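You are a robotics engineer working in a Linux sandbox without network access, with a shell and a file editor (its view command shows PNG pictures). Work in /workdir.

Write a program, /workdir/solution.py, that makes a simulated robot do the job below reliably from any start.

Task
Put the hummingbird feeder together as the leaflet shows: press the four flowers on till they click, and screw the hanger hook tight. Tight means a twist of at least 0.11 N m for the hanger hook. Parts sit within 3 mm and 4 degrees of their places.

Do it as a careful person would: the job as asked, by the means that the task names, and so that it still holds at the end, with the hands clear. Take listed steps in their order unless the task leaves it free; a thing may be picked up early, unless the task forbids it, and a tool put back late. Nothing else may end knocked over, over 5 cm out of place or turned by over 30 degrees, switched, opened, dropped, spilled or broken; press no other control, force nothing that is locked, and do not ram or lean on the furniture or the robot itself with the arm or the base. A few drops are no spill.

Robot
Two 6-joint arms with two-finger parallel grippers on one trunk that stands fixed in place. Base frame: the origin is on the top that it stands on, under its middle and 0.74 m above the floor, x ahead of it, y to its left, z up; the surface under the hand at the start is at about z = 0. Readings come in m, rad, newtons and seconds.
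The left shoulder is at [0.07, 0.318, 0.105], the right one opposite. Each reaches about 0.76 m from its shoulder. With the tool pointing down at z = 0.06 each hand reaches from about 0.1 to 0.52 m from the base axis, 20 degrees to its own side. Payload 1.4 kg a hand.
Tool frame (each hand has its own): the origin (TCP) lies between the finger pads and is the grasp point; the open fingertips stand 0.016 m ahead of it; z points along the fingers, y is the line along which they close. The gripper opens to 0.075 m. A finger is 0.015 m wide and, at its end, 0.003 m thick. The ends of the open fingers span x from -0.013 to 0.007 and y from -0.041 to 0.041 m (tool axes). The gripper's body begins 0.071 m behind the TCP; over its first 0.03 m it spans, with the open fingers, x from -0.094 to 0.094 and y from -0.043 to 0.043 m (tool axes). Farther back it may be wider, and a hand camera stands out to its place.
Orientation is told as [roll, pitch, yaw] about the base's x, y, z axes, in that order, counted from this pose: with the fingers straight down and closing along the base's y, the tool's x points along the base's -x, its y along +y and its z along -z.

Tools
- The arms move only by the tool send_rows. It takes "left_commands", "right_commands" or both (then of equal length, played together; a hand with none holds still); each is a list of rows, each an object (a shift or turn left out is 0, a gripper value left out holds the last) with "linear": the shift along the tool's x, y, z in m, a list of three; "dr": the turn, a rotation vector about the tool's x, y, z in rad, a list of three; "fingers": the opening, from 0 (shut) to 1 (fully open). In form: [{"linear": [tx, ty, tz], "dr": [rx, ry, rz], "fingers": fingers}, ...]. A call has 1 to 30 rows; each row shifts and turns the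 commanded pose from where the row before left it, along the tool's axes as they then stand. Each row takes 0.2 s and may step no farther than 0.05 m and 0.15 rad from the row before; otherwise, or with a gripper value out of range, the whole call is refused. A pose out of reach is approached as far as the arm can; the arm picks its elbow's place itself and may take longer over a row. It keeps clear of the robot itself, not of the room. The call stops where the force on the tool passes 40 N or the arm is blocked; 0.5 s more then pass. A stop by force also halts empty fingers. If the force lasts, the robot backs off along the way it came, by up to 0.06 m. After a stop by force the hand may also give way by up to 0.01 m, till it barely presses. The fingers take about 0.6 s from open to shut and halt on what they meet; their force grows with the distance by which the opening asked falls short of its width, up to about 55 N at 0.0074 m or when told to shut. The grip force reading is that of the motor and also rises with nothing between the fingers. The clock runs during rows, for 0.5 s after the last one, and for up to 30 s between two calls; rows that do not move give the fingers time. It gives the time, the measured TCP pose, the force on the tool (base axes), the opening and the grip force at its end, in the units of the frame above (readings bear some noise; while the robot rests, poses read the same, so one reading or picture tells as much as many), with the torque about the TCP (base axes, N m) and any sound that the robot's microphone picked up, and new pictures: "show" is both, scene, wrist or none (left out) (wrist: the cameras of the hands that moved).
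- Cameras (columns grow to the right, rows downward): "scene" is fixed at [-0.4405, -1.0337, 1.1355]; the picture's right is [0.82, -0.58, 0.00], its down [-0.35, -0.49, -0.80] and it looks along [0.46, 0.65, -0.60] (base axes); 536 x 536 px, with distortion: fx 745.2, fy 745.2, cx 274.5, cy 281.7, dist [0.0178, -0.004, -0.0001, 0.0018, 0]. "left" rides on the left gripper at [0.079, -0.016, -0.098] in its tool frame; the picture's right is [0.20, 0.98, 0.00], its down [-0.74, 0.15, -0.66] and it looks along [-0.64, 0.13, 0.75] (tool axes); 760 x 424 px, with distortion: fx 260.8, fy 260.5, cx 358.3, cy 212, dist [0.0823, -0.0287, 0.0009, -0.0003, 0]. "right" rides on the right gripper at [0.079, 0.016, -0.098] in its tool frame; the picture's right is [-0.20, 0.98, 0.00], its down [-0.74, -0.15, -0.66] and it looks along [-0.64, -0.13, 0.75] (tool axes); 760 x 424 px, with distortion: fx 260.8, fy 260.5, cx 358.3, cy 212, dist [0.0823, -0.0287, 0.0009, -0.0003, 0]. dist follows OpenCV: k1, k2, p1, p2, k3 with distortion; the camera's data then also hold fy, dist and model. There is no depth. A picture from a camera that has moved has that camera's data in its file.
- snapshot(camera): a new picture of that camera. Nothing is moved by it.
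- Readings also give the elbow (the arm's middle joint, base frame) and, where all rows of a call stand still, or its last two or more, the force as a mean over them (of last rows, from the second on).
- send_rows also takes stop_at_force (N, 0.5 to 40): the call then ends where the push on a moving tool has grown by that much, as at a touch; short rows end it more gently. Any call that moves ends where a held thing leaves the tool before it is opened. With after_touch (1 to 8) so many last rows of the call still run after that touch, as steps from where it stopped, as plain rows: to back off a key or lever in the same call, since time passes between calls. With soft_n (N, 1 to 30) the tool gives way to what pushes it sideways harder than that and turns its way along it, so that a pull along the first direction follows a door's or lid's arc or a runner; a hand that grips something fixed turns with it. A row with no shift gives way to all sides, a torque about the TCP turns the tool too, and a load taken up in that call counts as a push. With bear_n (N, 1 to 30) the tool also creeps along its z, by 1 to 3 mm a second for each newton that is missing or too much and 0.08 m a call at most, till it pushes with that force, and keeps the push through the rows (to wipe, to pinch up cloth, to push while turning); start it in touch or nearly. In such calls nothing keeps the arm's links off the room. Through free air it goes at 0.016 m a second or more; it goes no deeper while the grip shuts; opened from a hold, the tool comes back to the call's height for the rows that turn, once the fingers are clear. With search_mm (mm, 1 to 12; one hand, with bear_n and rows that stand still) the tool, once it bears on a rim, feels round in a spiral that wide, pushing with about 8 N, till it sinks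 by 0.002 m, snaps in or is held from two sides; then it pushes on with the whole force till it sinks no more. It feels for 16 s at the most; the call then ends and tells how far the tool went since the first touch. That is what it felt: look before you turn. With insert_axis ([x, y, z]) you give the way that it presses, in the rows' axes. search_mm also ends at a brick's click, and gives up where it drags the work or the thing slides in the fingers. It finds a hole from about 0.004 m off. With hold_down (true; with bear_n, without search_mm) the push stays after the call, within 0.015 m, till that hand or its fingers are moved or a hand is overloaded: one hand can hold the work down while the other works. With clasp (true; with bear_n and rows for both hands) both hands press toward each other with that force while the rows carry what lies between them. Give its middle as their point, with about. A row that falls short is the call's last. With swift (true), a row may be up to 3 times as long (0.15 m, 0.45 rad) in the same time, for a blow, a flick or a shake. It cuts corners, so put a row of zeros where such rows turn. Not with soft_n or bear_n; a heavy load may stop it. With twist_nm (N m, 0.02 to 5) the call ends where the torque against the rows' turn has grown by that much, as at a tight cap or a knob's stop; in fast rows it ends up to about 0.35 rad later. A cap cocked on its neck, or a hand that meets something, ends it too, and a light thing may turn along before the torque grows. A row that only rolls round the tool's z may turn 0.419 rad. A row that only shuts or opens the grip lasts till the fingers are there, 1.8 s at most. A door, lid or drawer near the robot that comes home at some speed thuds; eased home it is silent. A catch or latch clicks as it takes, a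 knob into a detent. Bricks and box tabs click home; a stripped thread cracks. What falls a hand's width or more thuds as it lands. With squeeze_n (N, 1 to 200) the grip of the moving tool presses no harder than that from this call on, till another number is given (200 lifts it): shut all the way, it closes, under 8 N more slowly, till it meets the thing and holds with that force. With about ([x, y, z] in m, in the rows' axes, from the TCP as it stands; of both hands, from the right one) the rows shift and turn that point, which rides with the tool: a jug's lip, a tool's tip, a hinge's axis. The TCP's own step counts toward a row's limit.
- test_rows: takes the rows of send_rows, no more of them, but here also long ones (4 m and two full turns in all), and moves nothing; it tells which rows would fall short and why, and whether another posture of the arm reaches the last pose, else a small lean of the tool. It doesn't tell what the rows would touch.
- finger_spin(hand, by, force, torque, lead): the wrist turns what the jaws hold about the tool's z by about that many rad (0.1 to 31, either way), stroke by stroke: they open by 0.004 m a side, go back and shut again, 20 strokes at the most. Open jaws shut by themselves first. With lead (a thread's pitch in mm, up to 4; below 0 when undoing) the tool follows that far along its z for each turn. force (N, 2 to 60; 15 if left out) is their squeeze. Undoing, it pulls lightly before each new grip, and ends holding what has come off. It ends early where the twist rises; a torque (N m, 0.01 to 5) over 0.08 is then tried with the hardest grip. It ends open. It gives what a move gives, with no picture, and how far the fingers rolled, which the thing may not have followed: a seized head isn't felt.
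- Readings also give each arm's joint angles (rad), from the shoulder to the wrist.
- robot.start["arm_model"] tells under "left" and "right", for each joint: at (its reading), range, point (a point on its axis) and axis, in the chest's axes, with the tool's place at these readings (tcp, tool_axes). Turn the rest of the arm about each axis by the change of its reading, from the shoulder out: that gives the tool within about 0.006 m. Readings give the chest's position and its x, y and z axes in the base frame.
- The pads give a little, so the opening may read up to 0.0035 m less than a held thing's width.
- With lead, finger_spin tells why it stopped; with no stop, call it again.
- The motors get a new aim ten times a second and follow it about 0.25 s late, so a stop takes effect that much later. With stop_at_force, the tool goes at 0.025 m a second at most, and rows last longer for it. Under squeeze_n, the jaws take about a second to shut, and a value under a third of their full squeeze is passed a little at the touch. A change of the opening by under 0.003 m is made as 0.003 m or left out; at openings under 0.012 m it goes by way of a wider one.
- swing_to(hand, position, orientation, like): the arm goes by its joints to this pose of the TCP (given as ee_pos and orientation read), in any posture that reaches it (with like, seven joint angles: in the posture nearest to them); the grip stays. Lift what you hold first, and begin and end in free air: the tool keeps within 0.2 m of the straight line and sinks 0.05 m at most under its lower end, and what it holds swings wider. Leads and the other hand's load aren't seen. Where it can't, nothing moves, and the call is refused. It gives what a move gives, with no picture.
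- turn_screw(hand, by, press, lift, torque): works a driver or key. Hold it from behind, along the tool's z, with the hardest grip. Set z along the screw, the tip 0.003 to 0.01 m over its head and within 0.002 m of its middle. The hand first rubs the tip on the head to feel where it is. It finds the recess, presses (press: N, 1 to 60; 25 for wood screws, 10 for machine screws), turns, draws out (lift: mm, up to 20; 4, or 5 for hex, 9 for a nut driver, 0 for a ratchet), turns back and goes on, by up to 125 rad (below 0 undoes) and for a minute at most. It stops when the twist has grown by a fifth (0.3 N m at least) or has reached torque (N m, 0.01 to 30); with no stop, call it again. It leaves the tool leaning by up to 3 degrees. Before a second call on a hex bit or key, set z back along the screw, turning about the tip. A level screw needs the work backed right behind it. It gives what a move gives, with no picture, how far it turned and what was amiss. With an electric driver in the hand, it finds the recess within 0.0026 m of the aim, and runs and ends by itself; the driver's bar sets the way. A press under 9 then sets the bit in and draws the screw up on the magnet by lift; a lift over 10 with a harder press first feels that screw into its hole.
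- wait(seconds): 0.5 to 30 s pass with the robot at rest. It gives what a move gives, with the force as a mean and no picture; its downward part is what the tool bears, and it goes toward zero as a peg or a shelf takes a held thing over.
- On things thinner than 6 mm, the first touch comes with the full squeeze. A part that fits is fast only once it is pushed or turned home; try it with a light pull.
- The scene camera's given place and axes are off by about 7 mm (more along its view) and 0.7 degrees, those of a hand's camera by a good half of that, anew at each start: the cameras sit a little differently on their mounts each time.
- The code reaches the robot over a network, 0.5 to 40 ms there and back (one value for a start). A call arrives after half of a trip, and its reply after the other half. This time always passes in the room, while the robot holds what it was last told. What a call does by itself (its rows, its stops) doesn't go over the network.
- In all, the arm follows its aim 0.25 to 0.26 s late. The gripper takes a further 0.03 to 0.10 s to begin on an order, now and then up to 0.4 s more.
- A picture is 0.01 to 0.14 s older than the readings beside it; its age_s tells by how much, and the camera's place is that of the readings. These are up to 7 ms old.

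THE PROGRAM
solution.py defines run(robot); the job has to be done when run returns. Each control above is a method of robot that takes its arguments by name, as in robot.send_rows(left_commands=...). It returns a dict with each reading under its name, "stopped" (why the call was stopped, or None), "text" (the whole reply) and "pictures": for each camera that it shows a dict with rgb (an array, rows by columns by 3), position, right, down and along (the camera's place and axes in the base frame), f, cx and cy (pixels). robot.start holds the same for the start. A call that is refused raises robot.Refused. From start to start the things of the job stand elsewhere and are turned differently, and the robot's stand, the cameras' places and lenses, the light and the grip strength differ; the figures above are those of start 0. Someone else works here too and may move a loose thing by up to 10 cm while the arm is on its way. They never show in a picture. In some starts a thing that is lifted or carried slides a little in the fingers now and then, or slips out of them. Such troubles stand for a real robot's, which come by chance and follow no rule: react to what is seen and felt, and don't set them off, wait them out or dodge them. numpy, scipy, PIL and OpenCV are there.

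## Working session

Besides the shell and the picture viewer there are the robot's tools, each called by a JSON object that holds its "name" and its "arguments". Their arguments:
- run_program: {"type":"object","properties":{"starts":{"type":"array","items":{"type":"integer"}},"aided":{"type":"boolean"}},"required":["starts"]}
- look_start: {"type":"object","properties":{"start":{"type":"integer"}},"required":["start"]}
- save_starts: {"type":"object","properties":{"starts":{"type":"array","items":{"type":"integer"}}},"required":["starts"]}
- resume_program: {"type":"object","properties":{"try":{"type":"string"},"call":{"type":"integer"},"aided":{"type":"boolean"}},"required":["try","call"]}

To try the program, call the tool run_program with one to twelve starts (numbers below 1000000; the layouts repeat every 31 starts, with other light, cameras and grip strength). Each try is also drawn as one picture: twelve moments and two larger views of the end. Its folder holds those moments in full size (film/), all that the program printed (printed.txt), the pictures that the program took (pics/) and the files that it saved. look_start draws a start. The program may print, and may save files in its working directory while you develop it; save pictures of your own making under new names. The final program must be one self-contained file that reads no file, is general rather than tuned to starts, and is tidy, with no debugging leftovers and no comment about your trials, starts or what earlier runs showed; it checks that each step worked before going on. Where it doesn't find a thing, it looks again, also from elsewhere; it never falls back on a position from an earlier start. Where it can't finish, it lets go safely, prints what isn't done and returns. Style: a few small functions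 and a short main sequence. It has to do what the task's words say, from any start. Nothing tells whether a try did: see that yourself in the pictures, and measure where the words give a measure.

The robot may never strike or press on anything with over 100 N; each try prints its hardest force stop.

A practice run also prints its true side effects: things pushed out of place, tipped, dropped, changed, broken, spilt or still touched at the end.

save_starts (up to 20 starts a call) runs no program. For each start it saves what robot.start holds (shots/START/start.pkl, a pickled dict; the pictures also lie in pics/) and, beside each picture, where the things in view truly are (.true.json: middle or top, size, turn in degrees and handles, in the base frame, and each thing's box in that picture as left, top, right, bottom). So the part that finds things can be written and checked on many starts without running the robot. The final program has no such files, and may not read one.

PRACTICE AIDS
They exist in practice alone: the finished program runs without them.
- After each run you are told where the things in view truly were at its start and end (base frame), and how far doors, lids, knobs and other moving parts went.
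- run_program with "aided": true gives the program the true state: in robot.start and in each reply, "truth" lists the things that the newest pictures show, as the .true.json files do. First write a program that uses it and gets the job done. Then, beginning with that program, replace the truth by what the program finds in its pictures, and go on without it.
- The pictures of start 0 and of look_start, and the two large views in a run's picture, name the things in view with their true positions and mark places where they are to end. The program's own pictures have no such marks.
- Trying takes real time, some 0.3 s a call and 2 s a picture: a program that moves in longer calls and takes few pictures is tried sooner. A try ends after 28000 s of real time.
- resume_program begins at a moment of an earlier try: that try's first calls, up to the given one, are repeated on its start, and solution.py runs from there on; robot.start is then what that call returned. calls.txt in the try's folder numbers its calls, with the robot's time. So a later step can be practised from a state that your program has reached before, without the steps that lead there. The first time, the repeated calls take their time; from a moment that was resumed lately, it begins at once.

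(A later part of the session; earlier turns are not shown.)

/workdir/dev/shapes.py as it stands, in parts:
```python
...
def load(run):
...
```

```bash
cd /workdir && cat src/c_view.py src/d_arm.py dev/rec.py solution.py
```

```text
# ---------------------------------------------------------------- pictures

def sample(image, pixels):
    """Values at pixel places given as rows x columns x 2; NaN outside the picture."""
    return cv2.remap(image, pixels.astype(np.float32), None, cv2.INTER_LINEAR,
                     borderMode=cv2.BORDER_CONSTANT, borderValue=(np.nan,) * 4)


class Picture:
    """A hand camera's picture, with maps that tell how much each pixel has of a part's colour."""

    def __init__(self, data):
        self.focus, self.centre = np.array([data['f'], data['fy']]), np.array([data['cx'], data['cy']])
        self.lens = data['dist']
        self.rgb = cv2.GaussianBlur(data['rgb'].astype(np.float32), (0, 0), .7)
        log = np.log(cv2.GaussianBlur(self.rgb, (0, 0), .7) + 12)
        red, blue = log[..., 0] - log[..., 1], log[..., 2] - log[..., 1]
        self.maps = dict(red=np.minimum(red + .8 * blue, .45), green=np.minimum(-2 * red, .2),
                         yellow=np.minimum(-blue, .8), brass=np.minimum(-blue, .8),
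                         pale=np.minimum(2 * (blue - red), 0), dark=-log[..., 0])

    def project(self, points):
        """Pixels of points given in the camera's frame."""
        flat = points[..., :2] / np.maximum(points[..., 2:], 1e-3)
        x, y = flat[..., 0], flat[..., 1]
        r2 = np.minimum(x * x + y * y, 3)
        k1, k2, p1, p2 = self.lens[:4]
        skew = np.stack([2 * p1 * x * y + p2 * (r2 + 2 * x * x), p1 * (r2 + 2 * y * y) + 2 * p2 * x * y], -1)
        return (flat * (1 + k1 * r2 + k2 * r2 * r2)[..., None] + skew) * self.focus + self.centre

    def paint(self, pieces, frame):
        """The mask of convex pieces that stand at a pose in the camera's frame, and their edges."""
        mask, edges, first = np.zeros(self.rgb.shape[:2], np.uint8), [np.zeros((0, 2), int)], 0
        points = apply(frame, np.concatenate(pieces))
        pixels = self.project(points).astype(np.float32)
        for piece in pieces:
            ahead = first + np.flatnonzero(points[first:first + len(piece), 2] > .01)
            first += len(piece)
            if len(ahead) > 2:
                hull = ahead[cv2.convexHull(pixels[ahead], returnPoints=False)[:, 0]]
                cv2.fillConvexPoly(mask, np.round(pixels[hull] * 16).astype(np.int32), 1, 8, 4)
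                edges.append(np.c_[hull, np.roll(hull, -1)])
        return mask.astype(np.float32), np.concatenate(edges), pixels

    def outline(self, pieces, frame, hidden):
        """Points along the visible outline of the pieces, their pixels and outward normals."""
        mask, edges, pixels = self.paint(pieces, frame)
        along = pixels[edges[:, 1]] - pixels[edges[:, 0]]
        length = np.clip(norm(along, axis=1), 1e-6, 500)
        ends = np.r_[0, np.cumsum(length)]
        at = np.arange(1, ends[-1], 2 + ends[-1] / 5000)
        k = np.searchsorted(ends, at) - 1
        share = ((at - ends[k]) / length[k])[:, None]
        corners = np.concatenate(pieces)
        points = corners[edges[k, 0]] * (1 - share) + corners[edges[k, 1]] * share
        pixels, normals = self.project(apply(frame, points)), along[k, ::-1] * [1, -1] / length[k, None]
        if not len(k):
            return points, pixels, normals
        outside = sample(mask + hidden, pixels[:, None] + np.array([[1.7], [3]]) * normals[:, None])
        seen = (outside < .5).all(1) & (sample(hidden, pixels[:, None])[:, 0] < .5)
        self.dev = edges[k][seen], share[seen]  # DEV
        return points[seen], pixels[seen], normals[seen]

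    def edges(self, colour, pixels, normals, reach):
        """How far along each normal the colour ends; NaN where it does not end within reach."""
        steps = np.arange(-reach - 1.5, reach + 1.6, .5)
        lines = pixels[:, None] + steps[:, None] * normals[:, None]
        beside = normals[:, None, ::-1] * [1, -1]
        level = sum(sample(self.maps[colour], lines + side * beside) for side in (-1, 0, 1)) / 3
        fall = np.maximum(np.nan_to_num(level[:, :-4] - level[:, 4:]), 0)
        found = fall.max(1) > .06
        fall = np.sqrt(fall) * np.exp(-(steps[2:-2] / max(reach, 4)) ** 2 / 3)
        if reach <= 2:
            rgb = np.nan_to_num(sum(sample(self.rgb, lines + side * beside) for side in (-1, 0, 1)))
            level = (rgb * (rgb[:, :1] - rgb[:, -1:])).sum(2)
            fall = fall * (level[:, :-4] - level[:, 4:])
        k = fall[:, 1:-1].argmax(1) + 1
        before, peak, after = (fall[np.arange(len(k)), k + i] for i in (-1, 0, 1))
        fine = np.clip((before - after) / np.minimum(before - 2 * peak + after, -1e-9), -2, 2) / 4
        return np.where(found, steps[2:-2][k] + fine, np.nan)

    def spot(self, rim, reach):
        """The shift in pixels that brings a hole's rim onto a dark spot; NaN if there is none."""
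        steps = np.linspace(-reach, reach, 21)
        shifts = np.stack(np.meshgrid(steps, steps), -1).reshape(-1, 1, 2)
        spokes = rim - rim.mean(0)
        margin = spokes * (.2 + 1 / norm(spokes, axis=1, keepdims=True))
        inner, outer = (sample(self.maps['dark'], rim + shifts + side * margin) for side in (-1, 1))
        score = np.nan_to_num((inner - outer).mean(1) + (inner.min(1) - outer.max(1)))
        return shifts[score.argmax(), 0] if score.max() > .15 else np.full(2, np.nan)

    def match(self, shape, frame, hidden, reach):
        """How far the picture's features lie from a shape's, and how a step of its pose moves them."""
        rows = [np.zeros((0, 8))]
        for colour, pieces in shape.layers:
            points, pixels, normals = self.outline(pieces, frame, hidden)
            if len(points):
                rows.append(np.c_[points, normals, self.edges(colour, pixels, normals, reach), pixels])
        for hole in shape.holes:
            rim = self.project(apply(frame, hole))
            if (sample(hidden, rim[None]) < .5).all():
                found = np.c_[[hole.mean(0)] * 2, np.eye(2), self.spot(rim, reach), [rim.mean(0)] * 2]
                rows.append(np.tile(found, (8, 1)))
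        rows = np.concatenate(rows)
        self.dev_rows = rows  # DEV
        arms = rows[:, :3] @ frame[:3, :3].T
        nudged = self.project((arms + frame[:3, 3])[:, None] + 1e-5 * np.eye(3))
        slope = ((nudged - rows[:, None, 6:]) * rows[:, None, 3:5]).sum(2) / 1e-5
        return rows[:, 5], np.c_[slope, np.cross(arms, slope)]

    def fit(self, shape, guess, doubt, hidden, reaches=(10, 7, 4, 3, 2, 2)):
        """Fit a shape's pose in the camera's frame; doubt is the covariance of the guess.

        Returns the pose, the share of the outline that lies on edges, and what the picture
        tells of the pose as an information matrix.
        """
        frame, prior = guess, inv(doubt)
        for reach in reaches:
            off, slope = self.match(shape, frame, hidden, reach)
            total, found = len(off), np.isfinite(off)
            if found.sum() < 12:
                return guess, 0, np.zeros((6, 6))
            off, slope, step, drift = off[found], slope[found], np.zeros(6), gap(guess, frame)
            for scale in reach * np.array([1, .6, .4, .3, .25, .25]):
                weight = 1 / (1 + ((off - slope @ step) / scale) ** 2) / (scale ** 2 * (2 + total / 40))
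                information = slope.T @ (weight[:, None] * slope)
                step = np.linalg.solve(information + prior, slope.T @ (weight * off) - prior @ drift)
            frame = moved(frame, step)
        return frame, (np.abs(off - slope @ step) < 1).sum() / max(total, 40), information


# ---------------------------------------------------------------- the arms

JOINTS = [0, 1, 3, 4, 5, 6]                                     # the third listed joint is fixed
PLAY = np.array([.006, .021, .017, .024, .019, .015])           # how far friction holds a joint back
BACKLASH = np.array([.004, .0013, .001, .0022, .0022, .003])    # between a motor and its link
SAG = np.array([0, .035, .02, .035, .025, 0])                   # rad for each metre of lever
ERRORS = np.repeat([.035, .002, .006, .0015, .004], [6, 3, 3, 3, 3])   # spread: joints, base, flange
MOUNTS = dict(left=pose((.0787, -.0162, -.0974), rot((-.5995, -.488, 1.3035))),
              right=pose((.0787, .0162, -.0974), rot((-.5149, -.6325, 1.6897))))


class Trouble(Exception):
    """A step did not work out as it should have."""


class Arm:
    """One arm, steered by its joint angles, with a model of how its tool differs from the readings."""

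    def __init__(self, robot, hand):
        self.robot, self.hand, self.side = robot, hand, 1 if hand == 'left' else -1
        model, chest = robot.start['arm_model'][hand], np.array(robot.start['chest position'])
        self.zero, self.limits, self.axes, self.points = (
            np.array(model[key])[JOINTS] for key in ('at', 'range', 'axis', 'point'))
        self.axes, self.points = self.axes / norm(self.axes, axis=1, keepdims=True), self.points + chest
        self.end = pose(model['tcp'] + chest, rot(rotvec(np.transpose(model['tool_axes']))))
        self.base = self.points[0] * [1, 1, 0]
        self.errors, self.mount, self.held, self.aim = np.zeros(18), MOUNTS[hand], None, None
        self.read(robot.start)

    def chain(self, joints):
        """The tool's pose as the motors tell it, and its Jacobian."""
        frame, axes, points = np.eye(4), [], []
        for axis, point, angle in zip(self.axes, self.points, joints - self.zero):
            axes.append(frame[:3, :3] @ axis)
            points.append(apply(frame, point))
            turn = rot(angle * axis)
            frame = frame @ pose(point - turn @ point, turn)
        frame = frame @ self.end
        return frame, np.c_[np.cross(axes, frame[:3, 3] - points), axes].T

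    def model(self, joints, lead=0, change=0):
        """The tool's true pose, with the aim ahead of the joints by lead, and its Jacobian."""
        slope, errors = self.chain(joints)[1], self.errors + change
        bent = joints + errors[:6] - SAG * slope[2] - BACKLASH * np.clip(lead / .008, -1, 1)
        return moved(np.eye(4), errors[6:12]) @ self.chain(bent)[0] @ moved(np.eye(4), errors[12:]), slope

    @staticmethod
    def invert(forward, goal, joints):
        for _ in range(20):
            frame, slope = forward(joints)
            miss = gap(frame, goal)
            if norm(miss) < 1e-4:
                return joints
            step = np.linalg.solve(slope.T @ slope + 1e-6 * np.eye(6), slope.T @ miss)
            joints = joints + step / max(1, 2 * abs(step).max())
        return None

    def reach(self, goal, margin=.04):
        """The joint angles that bring the tool to a pose, or None if it is out of reach."""
        guess = np.array([-self.side * bearing(goal[:3, 3] - self.base), .4, 1.4, 1.2, np.pi / 2, 0])
        joints = self.invert(self.model, goal, guess)
        if joints is None or (abs(joints - self.limits.mean(1)) > np.ptp(self.limits, axis=1) / 2 - margin).any():
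            return None
        return joints

    @property
    def tool(self):
        return self.model(self.joints, self.aim - self.joints)[0]

    def read(self, reply):
        self.reply, self.opening = reply, reply[self.hand + '_grip_width']
        axes = Rotation.from_euler('xyz', reply[self.hand + '_orientation']).as_matrix() @ DOWN
        joints = np.array(reply[self.hand + '_joint angles'])[JOINTS]
        finer = self.invert(self.chain, pose(reply[self.hand + '_ee_pos'], axes), joints)
        self.joints = joints if finer is None else finer
        if self.aim is None:
            self.aim = self.joints

    def relax(self):
        """Put the aim where the joints are, so that it is known again."""
        self.aim = self.joints
        self.read(self.robot.swing_to(hand=self.hand, position=self.reply[self.hand + '_ee_pos'],
                                      orientation=self.reply[self.hand + '_orientation']))

    def send(self, aims, opening=None, rest=1):
        """Lead the joints through these aims; returns all that the robot told on the way."""
        rows, told = [], ''
        for aim in np.clip(aims, self.limits[:, 0] + .002, self.limits[:, 1] - .002):
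            for count in range(1, 200):
                frames = [self.chain(joints)[0] for joints in np.linspace(self.aim, aim, count + 1)]
                steps = [gap(np.eye(4), inv(a) @ b) for a, b in zip(frames, frames[1:])]
                if all(norm(step[:3]) < .049 and norm(step[3:]) < .149 for step in steps):
                    break
            rows += [dict(linear=step[:3].tolist(), dr=step[3:].tolist()) for step in steps]
            self.aim = aim
        if opening is not None:
            rows[0]['fingers'] = min(1., opening / .075)
        rows += [{}] * rest
        for first in range(0, len(rows), 30):
            self.read(self.robot.send_rows(**{self.hand + '_commands': rows[first:first + 30]}))
            told += self.reply['text']
            if self.reply['stopped'] or 'out of reach' in self.reply['text']:
                reason = self.reply['stopped'] or 'out of reach'
                self.relax()
                raise Trouble(f'the {self.hand} arm was stopped: {reason}')
        return told

    def follow(self, path, **options):
        """Take the joints along a path, with the aim so far ahead as friction holds them back."""
        last, lead, aims = self.joints, np.clip(self.aim - self.joints, -PLAY, PLAY), []
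        for joints in path:
            last, lead = joints, np.clip(lead + 12 * (joints - last), -PLAY, PLAY)
            aims.append(joints + lead)
        return self.send(aims, **options)

    def line(self, goal, stride=.035):
        """The joints' path for a straight way of the tool to a pose."""
        start, path, lead = self.tool, [self.joints], self.aim - self.joints
        way = gap(start, goal)
        count = int(max(norm(way[:3]) / stride, norm(way[3:]) / .12)) + 1
        for share in np.arange(1, count + 1) / count:
            joints = self.invert(lambda at: self.model(at, lead), moved(start, share * way), path[-1])
            if joints is None:
                raise Trouble(f'the {self.hand} arm cannot reach that far')
            lead = np.clip(lead + 12 * (joints - path[-1]), -PLAY, PLAY)
            path.append(joints)
        return path[1:]

    def move(self, goal, stride=.035, **options):
        return self.follow(self.line(goal, stride), **options)

    def settle(self, goal, within=.0005):
        """Creep up to a pose in free air; the wrist is left alone once it points well enough."""
        for _ in range(6):
            frame, slope = self.model(self.joints, self.aim - self.joints)
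            miss, lead = gap(frame, goal), self.aim - self.joints
            if norm(miss[3:]) > .015:
                step = np.linalg.solve(slope, miss)
            elif norm(miss[:3] * [1, 1, .5]) > within:
                step = np.r_[np.linalg.solve(slope[:3, :3], miss[:3]), 0, 0, 0]
            else:
                return
            fresh = np.where(abs(step) > .0008, self.joints + step + .85 * PLAY * np.sign(step), self.aim)
            self.send([np.where(lead * np.sign(step) > .6 * PLAY, self.aim + step, fresh)])

    def grip(self, opening):
        self.read(self.robot.send_rows(**{self.hand + '_commands': [dict(fingers=min(1., opening / .075))]}))


"""dev wrapper: logs every call; builds the module from src"""
import glob,pickle,time,sys,types,re
def source(dev=True):
    s=''.join(open(f).read() for f in sorted(glob.glob('/workdir/src/*.py')))
    return s if dev else ''.join(l for l in s.splitlines(True) if '# DEV' not in l)
def build():
    m=types.ModuleType('core');sys.modules['core']=m;s=source();open('/tmp/core_src.py','w').write(s);exec(compile(s,'/tmp/core_src.py','exec'),m.__dict__);return m
class Rec:
    def __init__(s,robot): s.r=robot;s.start=robot.start;s.Refused=robot.Refused;s.log=[];s.t0=time.time();s.truth=robot.start.get('truth');s.t=robot.start.get('t')
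    def __getattr__(s,name):
        if name.startswith('__'): raise AttributeError(name)
        def call(**kw):
            r=getattr(s.r,name)(**kw);s.log.append((name,kw,r));s.truth=r.get('truth',s.truth);s.t=r.get('t',s.t);return r
        return call
    def dump(s): pickle.dump((s.start,s.log),open('log.pkl','wb'))
import sys; sys.path.insert(0,'/workdir/dev')
import rec,time
C=rec.build();from core import *
def run(robot):
    R=rec.Rec(robot);print(time.time())
    try:
        for h in('left','right'):
            A=Arm(R,h);A.relax();print(h,A.joints)
            a=np.array([0,-.6,1.7,1.35,1.35,1.65]);b=np.array([0,-.6,1.7,1.35,np.pi-1.35,-1.65]);rest=np.array([0,-.3,1.75,1.45,1.57,0])
            A.follow([np.r_[A.joints[0],rest[1:]]])
            for q,js in((a,(-40,0,40,80)),(b,(85,45,5,-35))):
                for j in js:
                    q=q.copy();q[0]=rad(j)
                    try: A.follow([q])
                    except Trouble as e: print(h,j,e,R.log[-2][2]['text'][:300])
                    R.snapshot(camera=h);print(h,j,np.round((A.joints-q)*1e3),A.tool[:3,3].round(3),R.t)
            A.follow([rest])
    finally: R.dump();print(time.time())
```

```bash
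cd /workdir && cat dev/shapes.py | sed -n 1,200p; cat dev/s5.py; cat dev/mont.py; ls runs/008_start0 runs/008_start0/pics | head -50
```

```text
import sys,pickle;sys.path.insert(0,'/workdir/dev')
exec(open('/workdir/src/a_geo.py').read());exec(open('/workdir/src/c_view.py').read())
from mont import montage
np.set_printoptions(precision=4,suppress=True,linewidth=200)
from collections import namedtuple
Shape=namedtuple('Shape','layers holes')
def lathe(*profile,at=(0,0),n=32):
    a=np.arange(n)*2*np.pi/n
    return np.concatenate([np.c_[at[0]+r*np.cos(a),at[1]+r*np.sin(a),np.full(n,z)] for r,z in profile])/1000
def band(r0,r1,z0,z1,n=64):
    c=lathe((r0,z0),(r1,z0),(r0,z1),(r1,z1),n=n).reshape(4,n,3)
    return [np.r_[c[:,i-1],c[:,i]] for i in range(n)]
def box(xs,ys,zs): return np.array([[x,y,z] for x in xs for y in ys for z in zs])/1000
def around(piece,n): return [piece@rot(UP*2*np.pi*k/n).T for k in range(n)]
def fingers(w):
    pad=[[.0064,0,.016],[-.0054,0,.016],[.0064,.0025,.016],[-.0054,.0025,.016],[.0065,.0074,-.011],[.0065,0,-.011],[-.03,0,-.011],[-.03,.0074,-.011]]
    root=pad[4:]+[[.0067,.026,-.055],[.0067,.003,-.055],[-.07,.003,-.055],[-.07,.026,-.055]]
    return [(np.array(x)+[0,w/2,0])*[1,s,1] for x in(pad,root) for s in(1,-1)]+[box((7,-80),(-75,75),(-50,-90))]
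def ring(ri=68.2,ri1=72,zi=10.3,ro0=93,zi0=0,zo=10.5,sw=3,zs0=2.4,zs=8.3):
    return Shape([('red',band(ro0,98,0,zo)+band(ri,ri1,zi0,zi)+around(box((70,94),(-sw,sw),(zs0,zs)),8))],[])
def cover(h1=8.2,r2=70.3,h2=10,h3=11,rh=16,hh=28.6,rhole=5.7,pr=47.6,rp=5,hp=18,ph=1.76):
    return Shape([('red',[lathe((72,0),(72,h1),(r2,h2),(16,h3),n=64),lathe((rh,10),(rh,hh-1),(rh-1,hh))]+around(lathe((rp,8),(rp,hp),at=(pr,0),n=16),4))],[lathe((rhole,hh),n=12)]+around(lathe((ph,hp),at=(pr,0),n=12),4))
def dish(rb=62,rw=66,zl=14.5,rr=68,zr=36,z0=2,rod=4.8,zs=88.5,rt=2.9):
    return Shape([('pale',[lathe((rb,0),(rw,15),n=64),lathe((72.5,zl),(72.5,18),n=64),lathe((rr,18),(rr,zr),n=64)]),('yellow',[lathe((rod,z0),(rod,zs)),lathe((rt,80),(rt,95),(rt-1,96))])],[])
def moat(r0=25,r1=25.5,h=26,hz=26): return Shape([('green',[lathe((r0,0),(r1,h),n=48)])],[lathe((5.7,hz),n=12)])
def flower(rs=8.5,pc=9,pa=6.1,pb=6.6,top=15.8,slope=0,th=1.35,hz=11,hr=1.7):
    a=np.arange(20)*np.pi/10;x=pc+pa*np.cos(a)
    petal=np.concatenate([np.c_[x,pb*np.sin(a),top+slope*(x-pc-pa)-t] for t in(0,th)])/1000
    return Shape([('yellow',[lathe((rs,0),(rs,12))]+around(petal,5))],[lathe((hr,hz),n=12)])
def wire(a,b,r):
    ball=Rotation.create_group('I').apply([0,0,r])[:30]
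    return np.r_[ball+a,ball+b]/1000
def hook(rs=8,l1=12.5,rn=12.4,l2=27,rw=1.6,lz=101.5,lr=14,l3=84,a0=-.8,a1=4.0):
    a=np.linspace(a0,a1,10);pts=[[0,0,25],[0,0,l3]]+[[lr*np.cos(t),0,lz+lr*np.sin(t)] for t in a]
    return Shape([('yellow',[lathe((rs,0),(rs,15)),lathe((rn,l1),(rn,l2))]+[wire(np.array(p),np.array(q),rw) for p,q in zip(pts,pts[1:])])],[])
MP={'left':np.array([.0787,-.0162,-.0974]),'right':np.array([.0787,.0162,-.0974])}
MR={'left':rot([-0.5995,-0.488,1.3035]),'right':rot([-0.5149,-0.6325,1.6897])}
def load(run):
    out=[]
    for e in pickle.load(open(run+'/log.pkl','rb')):
        if not e['tag'].startswith('snap') or e['hand'] not in e['r']['pictures']: continue
        h=e['hand'];d=e['r']['pictures'][h];c=Picture(d);c.raw=d['rgb'];c.truth=e['r'].get('truth');m=pose(MP[h],MR[h])
        c.eye=pose(d['position'],Rotation.from_matrix(np.array([d['right'],d['down'],d['along']]).T).as_matrix());k=25
        if 'cam' in e: c.eye=pose(*e['cam']);m=inv(pose(*e['tcp']))@c.eye;k=7
        c.hid=cv2.dilate(c.paint(fingers(e['last'][h+'_grip_width']),inv(m))[0],np.ones((k,k)))
        out.append(c)
    return out
def draw(c,W=470,Hh=330):
    R=c.dev_rows;uv=R[:,6:];b=np.array([*np.maximum(uv.min(0)-8,0),*(uv.max(0)+8)]).astype(int)
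    im=c.raw[b[1]:b[3],b[0]:b[2],::-1];k=min(W/im.shape[1],Hh/im.shape[0]);im=cv2.resize(im,None,fx=k,fy=k,interpolation=cv2.INTER_CUBIC)
    for q,o in zip(uv,R[:,5]): cv2.circle(im,tuple(np.round((q-b[:2])*k+(k-1)/2).astype(int)),1,(0,255,0) if abs(o)<.6 else (255,0,0),-1)
    return im
def locate(c,shape,T,yaws,span=.12):
    "coarse search over camera turn, then fit"
    best=None;F0=inv(c.eye)@T;D=np.diag(np.r_[[.02]*3,[.06]*3]**2)
    for yaw in yaws:
        F=F0@pose(axes=rot(UP*yaw));col,pieces=shape.layers[-1]
        mask=c.paint(pieces,F)[0];ker=mask-cv2.GaussianBlur(mask,(0,0),6);P=int(span*300)
        M=np.clip(c.maps[col]-np.median(c.maps[col]),0,.6);ys,xs=np.nonzero(np.abs(ker)>.01)
        if not len(ys): continue
        y0,y1,x0,x1=ys.min(),ys.max()+1,xs.min(),xs.max()+1
        S=cv2.matchTemplate(np.pad(M,P)[y0:y1+2*P,x0:x1+2*P],ker[y0:y1,x0:x1],cv2.TM_CCORR);j,i=np.unravel_index(S.argmax(),S.shape)
        F=pose(np.r_[(i-P)/260*F[2,3],(j-P)/260*F[2,3],0])@F
        o=c.fit(shape,F,D,c.hid,(14,10,7,4,3,2,2))
        if best is None or o[1]>best[1]: best=o
    return best
def refine(fn,free,views,frames,sd=1.5,ws=(4,3,2,2,2,2),init={}):
    import inspect
    d={k:v.default for k,v in inspect.signature(fn).parameters.items()};d.update(init);d0=dict(d);n=len(free);F0=list(frames)
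    sds=np.array([.2 if k in('slope','a0','a1') else sd for k in free])
    for w in ws:
        S=fn(**d);dS=[fn(**{**d,k:d[k]+.01}) for k in free];A=[];b=[]
        for v,(c,F) in enumerate(zip(views,frames)):
            for li,(col,pieces) in enumerate(S.layers):
                X,u,nn=c.outline(pieces,F,c.hid)
                if not len(X): continue
                E,t=c.dev;off=c.edges(col,u,nn,w);arms=X@F[:3,:3].T
                g=((c.project((arms+F[:3,3])[:,None]+1e-5*np.eye(3))-u[:,None])*nn[:,None]).sum(2)/1e-5
                J=np.zeros((len(X),n+6*len(views)));J[:,n+6*v:n+6*v+6]=np.c_[g,np.cross(arms,g)]
                for j,s in enumerate(dS):
                    P=np.concatenate(s.layers[li][1]);J[:,j]=(((P[E[:,0]]*(1-t)+P[E[:,1]]*t-X)@F[:3,:3].T)*g).sum(1)/.01
                ok=np.isfinite(off);A.append(J[ok]);b.append(off[ok])
            for hi,hole in enumerate(S.holes):
                rim=c.project(apply(F,hole))
                if not (sample(c.hid,rim[None])<.5).all(): continue
                off=c.spot(rim,w);X=hole.mean(0);arm=F[:3,:3]@X;g=((c.project(arm+F[:3,3]+1e-5*np.eye(3))-c.project(arm+F[:3,3]))/1e-5).T
                J=np.zeros((2,n+6*len(views)));J[:,n+6*v:n+6*v+6]=np.c_[g,np.cross(arm,g)]
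                for j,s in enumerate(dS): J[:,j]=g@F[:3,:3]@(s.holes[hi].mean(0)-X)/.01
                if np.isfinite(off[0]): A.append(np.tile(J,(8,1)));b.append(np.tile(off,8))
        A=np.concatenate(A);b=np.concatenate(b);pr=np.r_[1/sds**2,np.tile(1/np.r_[[.02]*3,[.05]*3]**2,len(views))];dr=np.r_[[d[k]-d0[k] for k in free],np.ravel([gap(a,f) for a,f in zip(F0,frames)])];x=np.zeros(A.shape[1])
        for sc in w*np.array([1,.6,.4,.3,.25,.25]):
            W=1/(1+((b-A@x)/sc)**2)/sc**2/4;Hs=A.T@(W[:,None]*A)+np.diag(pr);x=np.linalg.solve(Hs,A.T@(W*b)-pr*dr)
        for j,k in enumerate(free): d[k]+=x[j]
        frames=[moved(F,x[n+6*v:n+6*v+6]) for v,F in enumerate(frames)]
    print('med',np.median(np.abs(b-A@x)).round(3),', '.join(f'{k}={d[k]:.2f}±{s:.2f}' for k,s in zip(free,np.sqrt(np.diag(inv(Hs))))))
    ims=[]
    for c,F in zip(views,frames):
        o=c.fit(fn(**d),F,np.eye(6)*1e-4,c.hid,(2,));ims.append(draw(c));Wd=c.eye@F;print('  share %.2f'%o[1],Wd[:3,3],np.degrees(Wd[:2,2]).round(1),'yaw %.0f'%np.degrees(bearing(Wd[:,0])))
    return d,frames,ims
def tpose(c,name,i=0):
    t=[t for t in c.truth if t['name']==name][i];return pose([*t['centre'][:2],t['foot_top_z'][0]],rot(UP*rad(t['yaw'])))

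def spin(c,shape,F,period,step):
    return max((c.fit(shape,F@pose(axes=rot(UP*rad(a))),np.diag(np.r_[[.005]*3,[.05]*3]**2),c.hid,(8,5,3,2,2)) for a in np.arange(0,period,step)),key=lambda o:o[1])[0]
FINGER=np.array([[16,6.4,2.5,-5.4,.1],[12,6.3,3.5,-9,0],[2,6.3,5.2,-18.1,.15],[-11,6.5,7.4,-29.8,.9],[-25,6.6,13,-42.5,1.7],[-40,6.6,19.3,-56.1,2.7],[-71,6.6,32,-84,4.6]])
def jaws(w):
    cuts=[np.array([[xf,0,z],[xf,o,z],[xb,i,z]])/1000+[0,w/2,0] for z,xf,o,xb,i in FINGER]
    return [np.r_[a,b]*[1,s,1] for a,b in zip(cuts,cuts[1:]) for s in(1,-1)]
def mount(pics,h,w=.075):
    d=dict(pics[0]);d['rgb']=np.mean([p['rgb'] for p in pics],0);c=Picture(d);c.raw=d['rgb'].astype(np.uint8);F=inv(pose(MP[h],MR[h]))
    hid=c.paint([box((7,-90),(-80,80),(-45,-90))],F)[0]
    # doubt: about the camera's own origin
    A=np.eye(6);A[:3,3:]=np.cross(np.eye(3),F[:3,3]).T;D=A@np.diag(np.r_[.003,.003,.006,.005,.005,.005]**2)@A.T
    o=max((c.fit(Shape([('dark',jaws(w))],[]),pose(z*UP)@F,D,hid,(16,12,8,5,3,2,2)) for z in(-.007,0,.007)),key=lambda o:o[1])
    c.fit(Shape([('dark',jaws(w))],[]),o[0],D,hid,(2,))
    return inv(o[0]),o[1],c
from shapes import *
from kin import *
import ctl
st=pickle.load(open('shots/29/start.pkl','rb'));O=pickle.load(open('dev/obs5.pkl','rb'))
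def gn(res,x):
    for it in range(3):
        r=res(x);Jm=np.array([(res(x+1e-5*e)-r)/1e-5 for e in np.eye(len(x))]).T;d=np.linalg.lstsq(Jm,-r,rcond=None)[0]
        for j in range(5):
            w=(1+((r+Jm@d)/2)**2)**-.5;d=np.linalg.lstsq(Jm*w[:,None],-r*w,rcond=None)[0]
        x=x+d
    return namedtuple('o','x cost')(x,2*np.log1p((res(x)/2)**2).sum())
for h,(M,obs) in O.items():
  k=Kin(st,h);names=sorted({o[2] for o in obs})
  for use in ('','s','b','sb','sbz','sbzt','sbzm','gbz','bz'):
    def res(x,raw=False):
        R=[]
        for q,qc,name,F,I,T in obs:
            p,Rr,A,P=k.fk(q,True);lever=np.cross(A,p-.1*Rr[:,2]-.044*Rr[:,0]-P)[:,2]
            qq=q+x[:6]-('s' in use)*x[6:12]*lever+('g' in use)*x[6:12]*.1*ctl.grav(k,q)-('b' in use)*x[12:18]*.1*np.clip((qc-q)/.008,-1,1)
            E=pose(('z' in use)*UP*x[18]*.1,rot(('t' in use)*np.r_[x[19:21],0]*.1))@pose(*k.fk(qq))@moved(M,('m' in use)*x[21:27]*.05);W=E@F
            e=np.r_[W[:3,3]-T[:3,3]-np.r_[x[27:].reshape(-1,2)[names.index(name)],0],np.cross(UP,W[:3,2])[:2]]
            B=np.kron(np.eye(2),E[:3,:3]);C=(B@inv(I+np.eye(6)*100)@B.T)[:5,:5]+np.diag([.0007]*3+[.003]*2)**2
            R.append(e if raw else np.linalg.solve(np.linalg.cholesky(C),e))
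        return np.array(R) if raw else np.r_[np.ravel(R),x/.05]
    o=gn(res,np.zeros(27+2*len(names)));r=res(o.x,True)[[ob[2]=='perch ring' for ob in obs]]
    print(h,use.ljust(5),'cost %.0f'%o.cost,'rms',(r.std(0)*1e3).round(1),'off',(o.x[:6]*1e3).round(0),'sag',(o.x[6:12]*1e3).round(0),'bl',(o.x[12:18]*100).round(1),'z,t',(o.x[18:21]*100).round(1),'m',(o.x[21:27]*50).round(1),(o.x[27:]*1e3).round(0))
import sys,cv2,numpy as np
def montage(ims,cols):
    h=max(i.shape[0] for i in ims); w=max(i.shape[1] for i in ims)
    rows=(len(ims)+cols-1)//cols
    M=np.zeros((rows*h,cols*w,3),np.uint8)
    for k,i in enumerate(ims):
        M[k//cols*h:k//cols*h+i.shape[0],k%cols*w:k%cols*w+i.shape[1]]=i
    return M
if __name__=='__main__':
    out=sys.argv[1]; cols=int(sys.argv[2]); sc=float(sys.argv[3])
    ims=[]
    for f in sys.argv[4:]:
        i=cv2.imread(f); i=cv2.resize(i,None,fx=sc,fy=sc,interpolation=cv2.INTER_AREA if sc<1 else cv2.INTER_CUBIC)
        cv2.putText(i,'/'.join(f.split('/')[-3:])[-40:],(3,14),0,0.45,(0,255,0),1)
        ims.append(i)
    cv2.imwrite(out,montage(ims,cols))
runs/008_start0:
calls.txt
film
film.png
log.pkl
pics
printed.txt
solution.py

runs/008_start0/pics:
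000_left.json
000_left.png
000_right.json
000_right.png
000_scene.json
000_scene.png
005_left.json
005_left.png
007_left.json
007_left.png
009_left.json
009_left.png
012_left.json
012_left.png
015_left.json
015_left.png
017_left.json
017_left.png
019_left.json
019_left.png
022_left.json
022_left.png
028_right.json
028_right.png
030_right.json
030_right.png
032_right.json
032_right.png
035_right.json
035_right.png
038_right.json
038_right.png
040_right.json
040_right.png
042_right.json
042_right.png
045_right.json
045_right.png
```

View /workdir/start0/pics/000_scene.png

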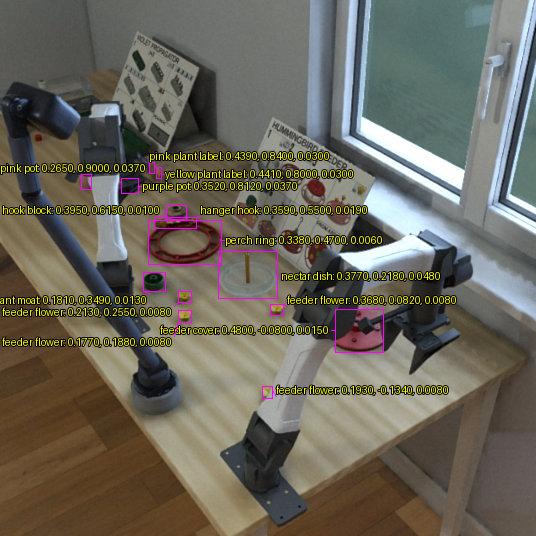

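View /workdir/dev/lay.png

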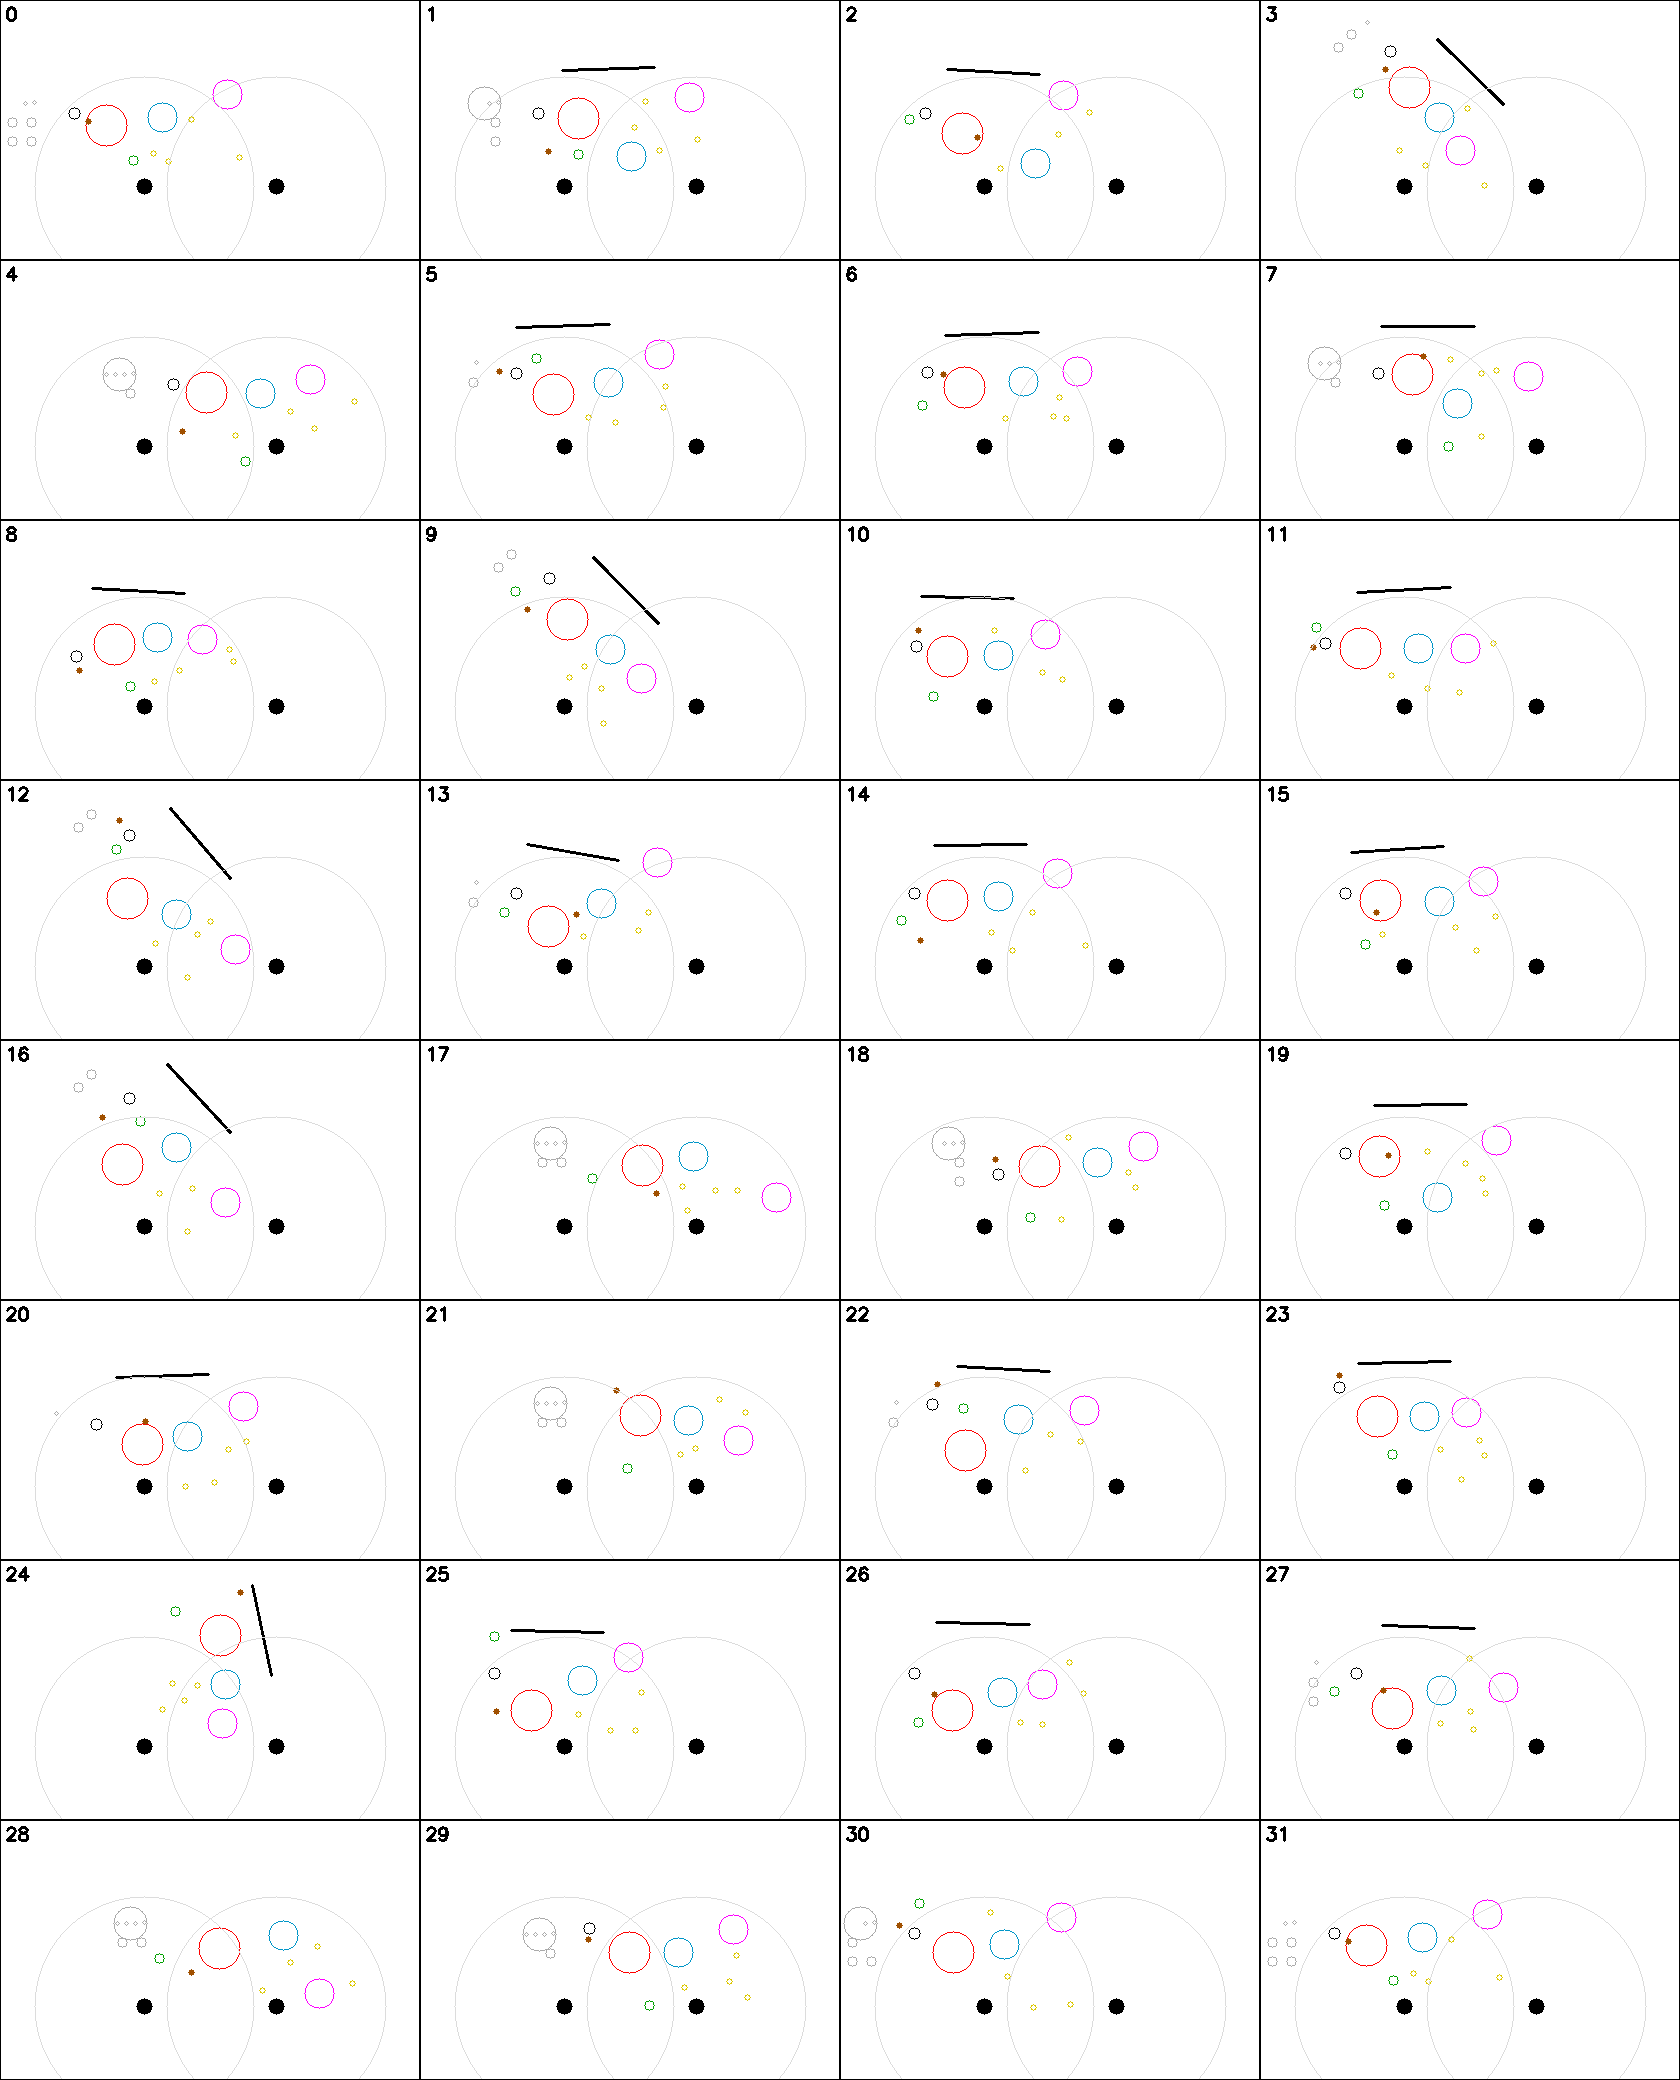

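```bash
cd /workdir && python dev/mont.py dev/a.png 4 0.62 $(ls runs/008_start0/pics/0*_left.png | tail -n +2) $(ls runs/008_start0/pics/0*_right.png | tail -n +2) && python dev/mont.py dev/b.png 4 0.62 $(ls runs/008_start24/pics/0*_left.png | tail -n +2) $(ls runs/008_start24/pics/0*_right.png | tail -n +2); python - <<'E'
import pickle
st,log=pickle.load(open('/workdir/runs/008_start0/log.pkl','rb'))
print(st.keys())
for m,kw,r in log[:7]:
    print(m,[k for k in r.keys()], r.get('t'))
m,kw,r=[l for l in log if l[0]=='snapshot'][0]
print(r['text'][:800]); print({k:v for k,v in r['pictures']['left'].items() if k!='rgb'}); print(r['truth'][:2])
E
```

```text
dict_keys(['stopped', 'text', 't', 'left_ee_pos', 'left_orientation', 'left_contact_force', 'left_moment', 'left_grip_width', 'left_grasp_force', 'left_joint angles', 'left_elbow', 'right_ee_pos', 'right_orientation', 'right_contact_force', 'right_moment', 'right_grip_width', 'right_grasp_force', 'right_joint angles', 'right_elbow', 'chest position', 'chest axes', 'truth', 'pictures', 'arm_model'])
swing_to ['stopped', 'text', 't', 'left_ee_pos', 'left_orientation', 'left_contact_force', 'left_moment', 'left_grip_width', 'left_grasp_force', 'left_joint angles', 'left_elbow', 'right_ee_pos', 'right_orientation', 'right_contact_force', 'right_moment', 'right_grip_width', 'right_grasp_force', 'right_joint angles', 'right_elbow', 'chest position', 'chest axes', 'truth', 'pictures'] 0.8
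send_rows ['stopped', 'text', 't', 'left_ee_pos', 'left_orientation', 'left_contact_force', 'left_moment', 'left_grip_width', 'left_grasp_force', 'left_joint angles', 'left_elbow', 'right_ee_pos', 'right_orientation', 'right_contact_force', 'right_moment', 'right_grip_width', 'right_grasp_force', 'right_joint angles', 'right_elbow', "left joints allow a turn about the tool's z of", 'chest position', 'chest axes', 'truth', 'pictures'] 3.1
send_rows ['stopped', 'text', 't', 'left_ee_pos', 'left_orientation', 'left_contact_force', 'left_moment', 'left_grip_width', 'left_grasp_force', 'left_joint angles', 'left_elbow', 'right_ee_pos', 'right_orientation', 'right_contact_force', 'right_moment', 'right_grip_width', 'right_grasp_force', 'right_joint angles', 'right_elbow', "left joints allow a turn about the tool's z of", 'chest position', 'chest axes', 'truth', 'pictures'] 5.8
snapshot ['stopped', 'text', 'taken', 'truth', 'pictures'] None
send_rows ['stopped', 'text', 't', 'left_ee_pos', 'left_orientation', 'left_contact_force', 'left_moment', 'left_grip_width', 'left_grasp_force', 'left_joint angles', 'left_elbow', 'right_ee_pos', 'right_orientation', 'right_contact_force', 'right_moment', 'right_grip_width', 'right_grasp_force', 'right_joint angles', 'right_elbow', "left joints allow a turn about the tool's z of", 'chest position', 'chest axes', 'truth', 'pictures'] 7.6
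snapshot ['stopped', 'text', 'taken', 'truth', 'pictures'] None
send_rows ['stopped', 'text', 't', 'left_ee_pos', 'left_orientation', 'left_contact_force', 'left_moment', 'left_grip_width', 'left_grasp_force', 'left_joint angles', 'left_elbow', 'right_ee_pos', 'right_orientation', 'right_contact_force', 'right_moment', 'right_grip_width', 'right_grasp_force', 'right_joint angles', 'right_elbow', "left joints allow a turn about the tool's z of", 'chest position', 'chest axes', 'truth', 'pictures'] 9.4
taken
{'position': array([0.2602, 0.2938, 0.4168]), 'right': array([-0.4194, -0.7028, -0.5747]), 'down': array([-0.9069,  0.3521,  0.2313]), 'along': array([ 0.0397,  0.6182, -0.7851]), 'f': 260.8, 'cx': 358.3, 'cy': 212.0, 'fy': 260.5, 'dist': array([ 0.0823, -0.0287,  0.0009, -0.0003,  0.    ]), 'model': 'radial', 'age_s': 0.018}
[{'name': 'nectar dish', 'centre': [0.377, 0.218, 0.048], 'size': [0.145, 0.145, 0.096], 'yaw': 145.0, 'tilt': 0, 'foot_top_z': [0.0, 0.096]}, {'name': 'perch ring', 'centre': [0.338, 0.47, 0.006], 'size': [0.196, 0.196, 0.011], 'yaw': -88.0, 'tilt': 0, 'foot_top_z': [0.0, 0.011]}]
```

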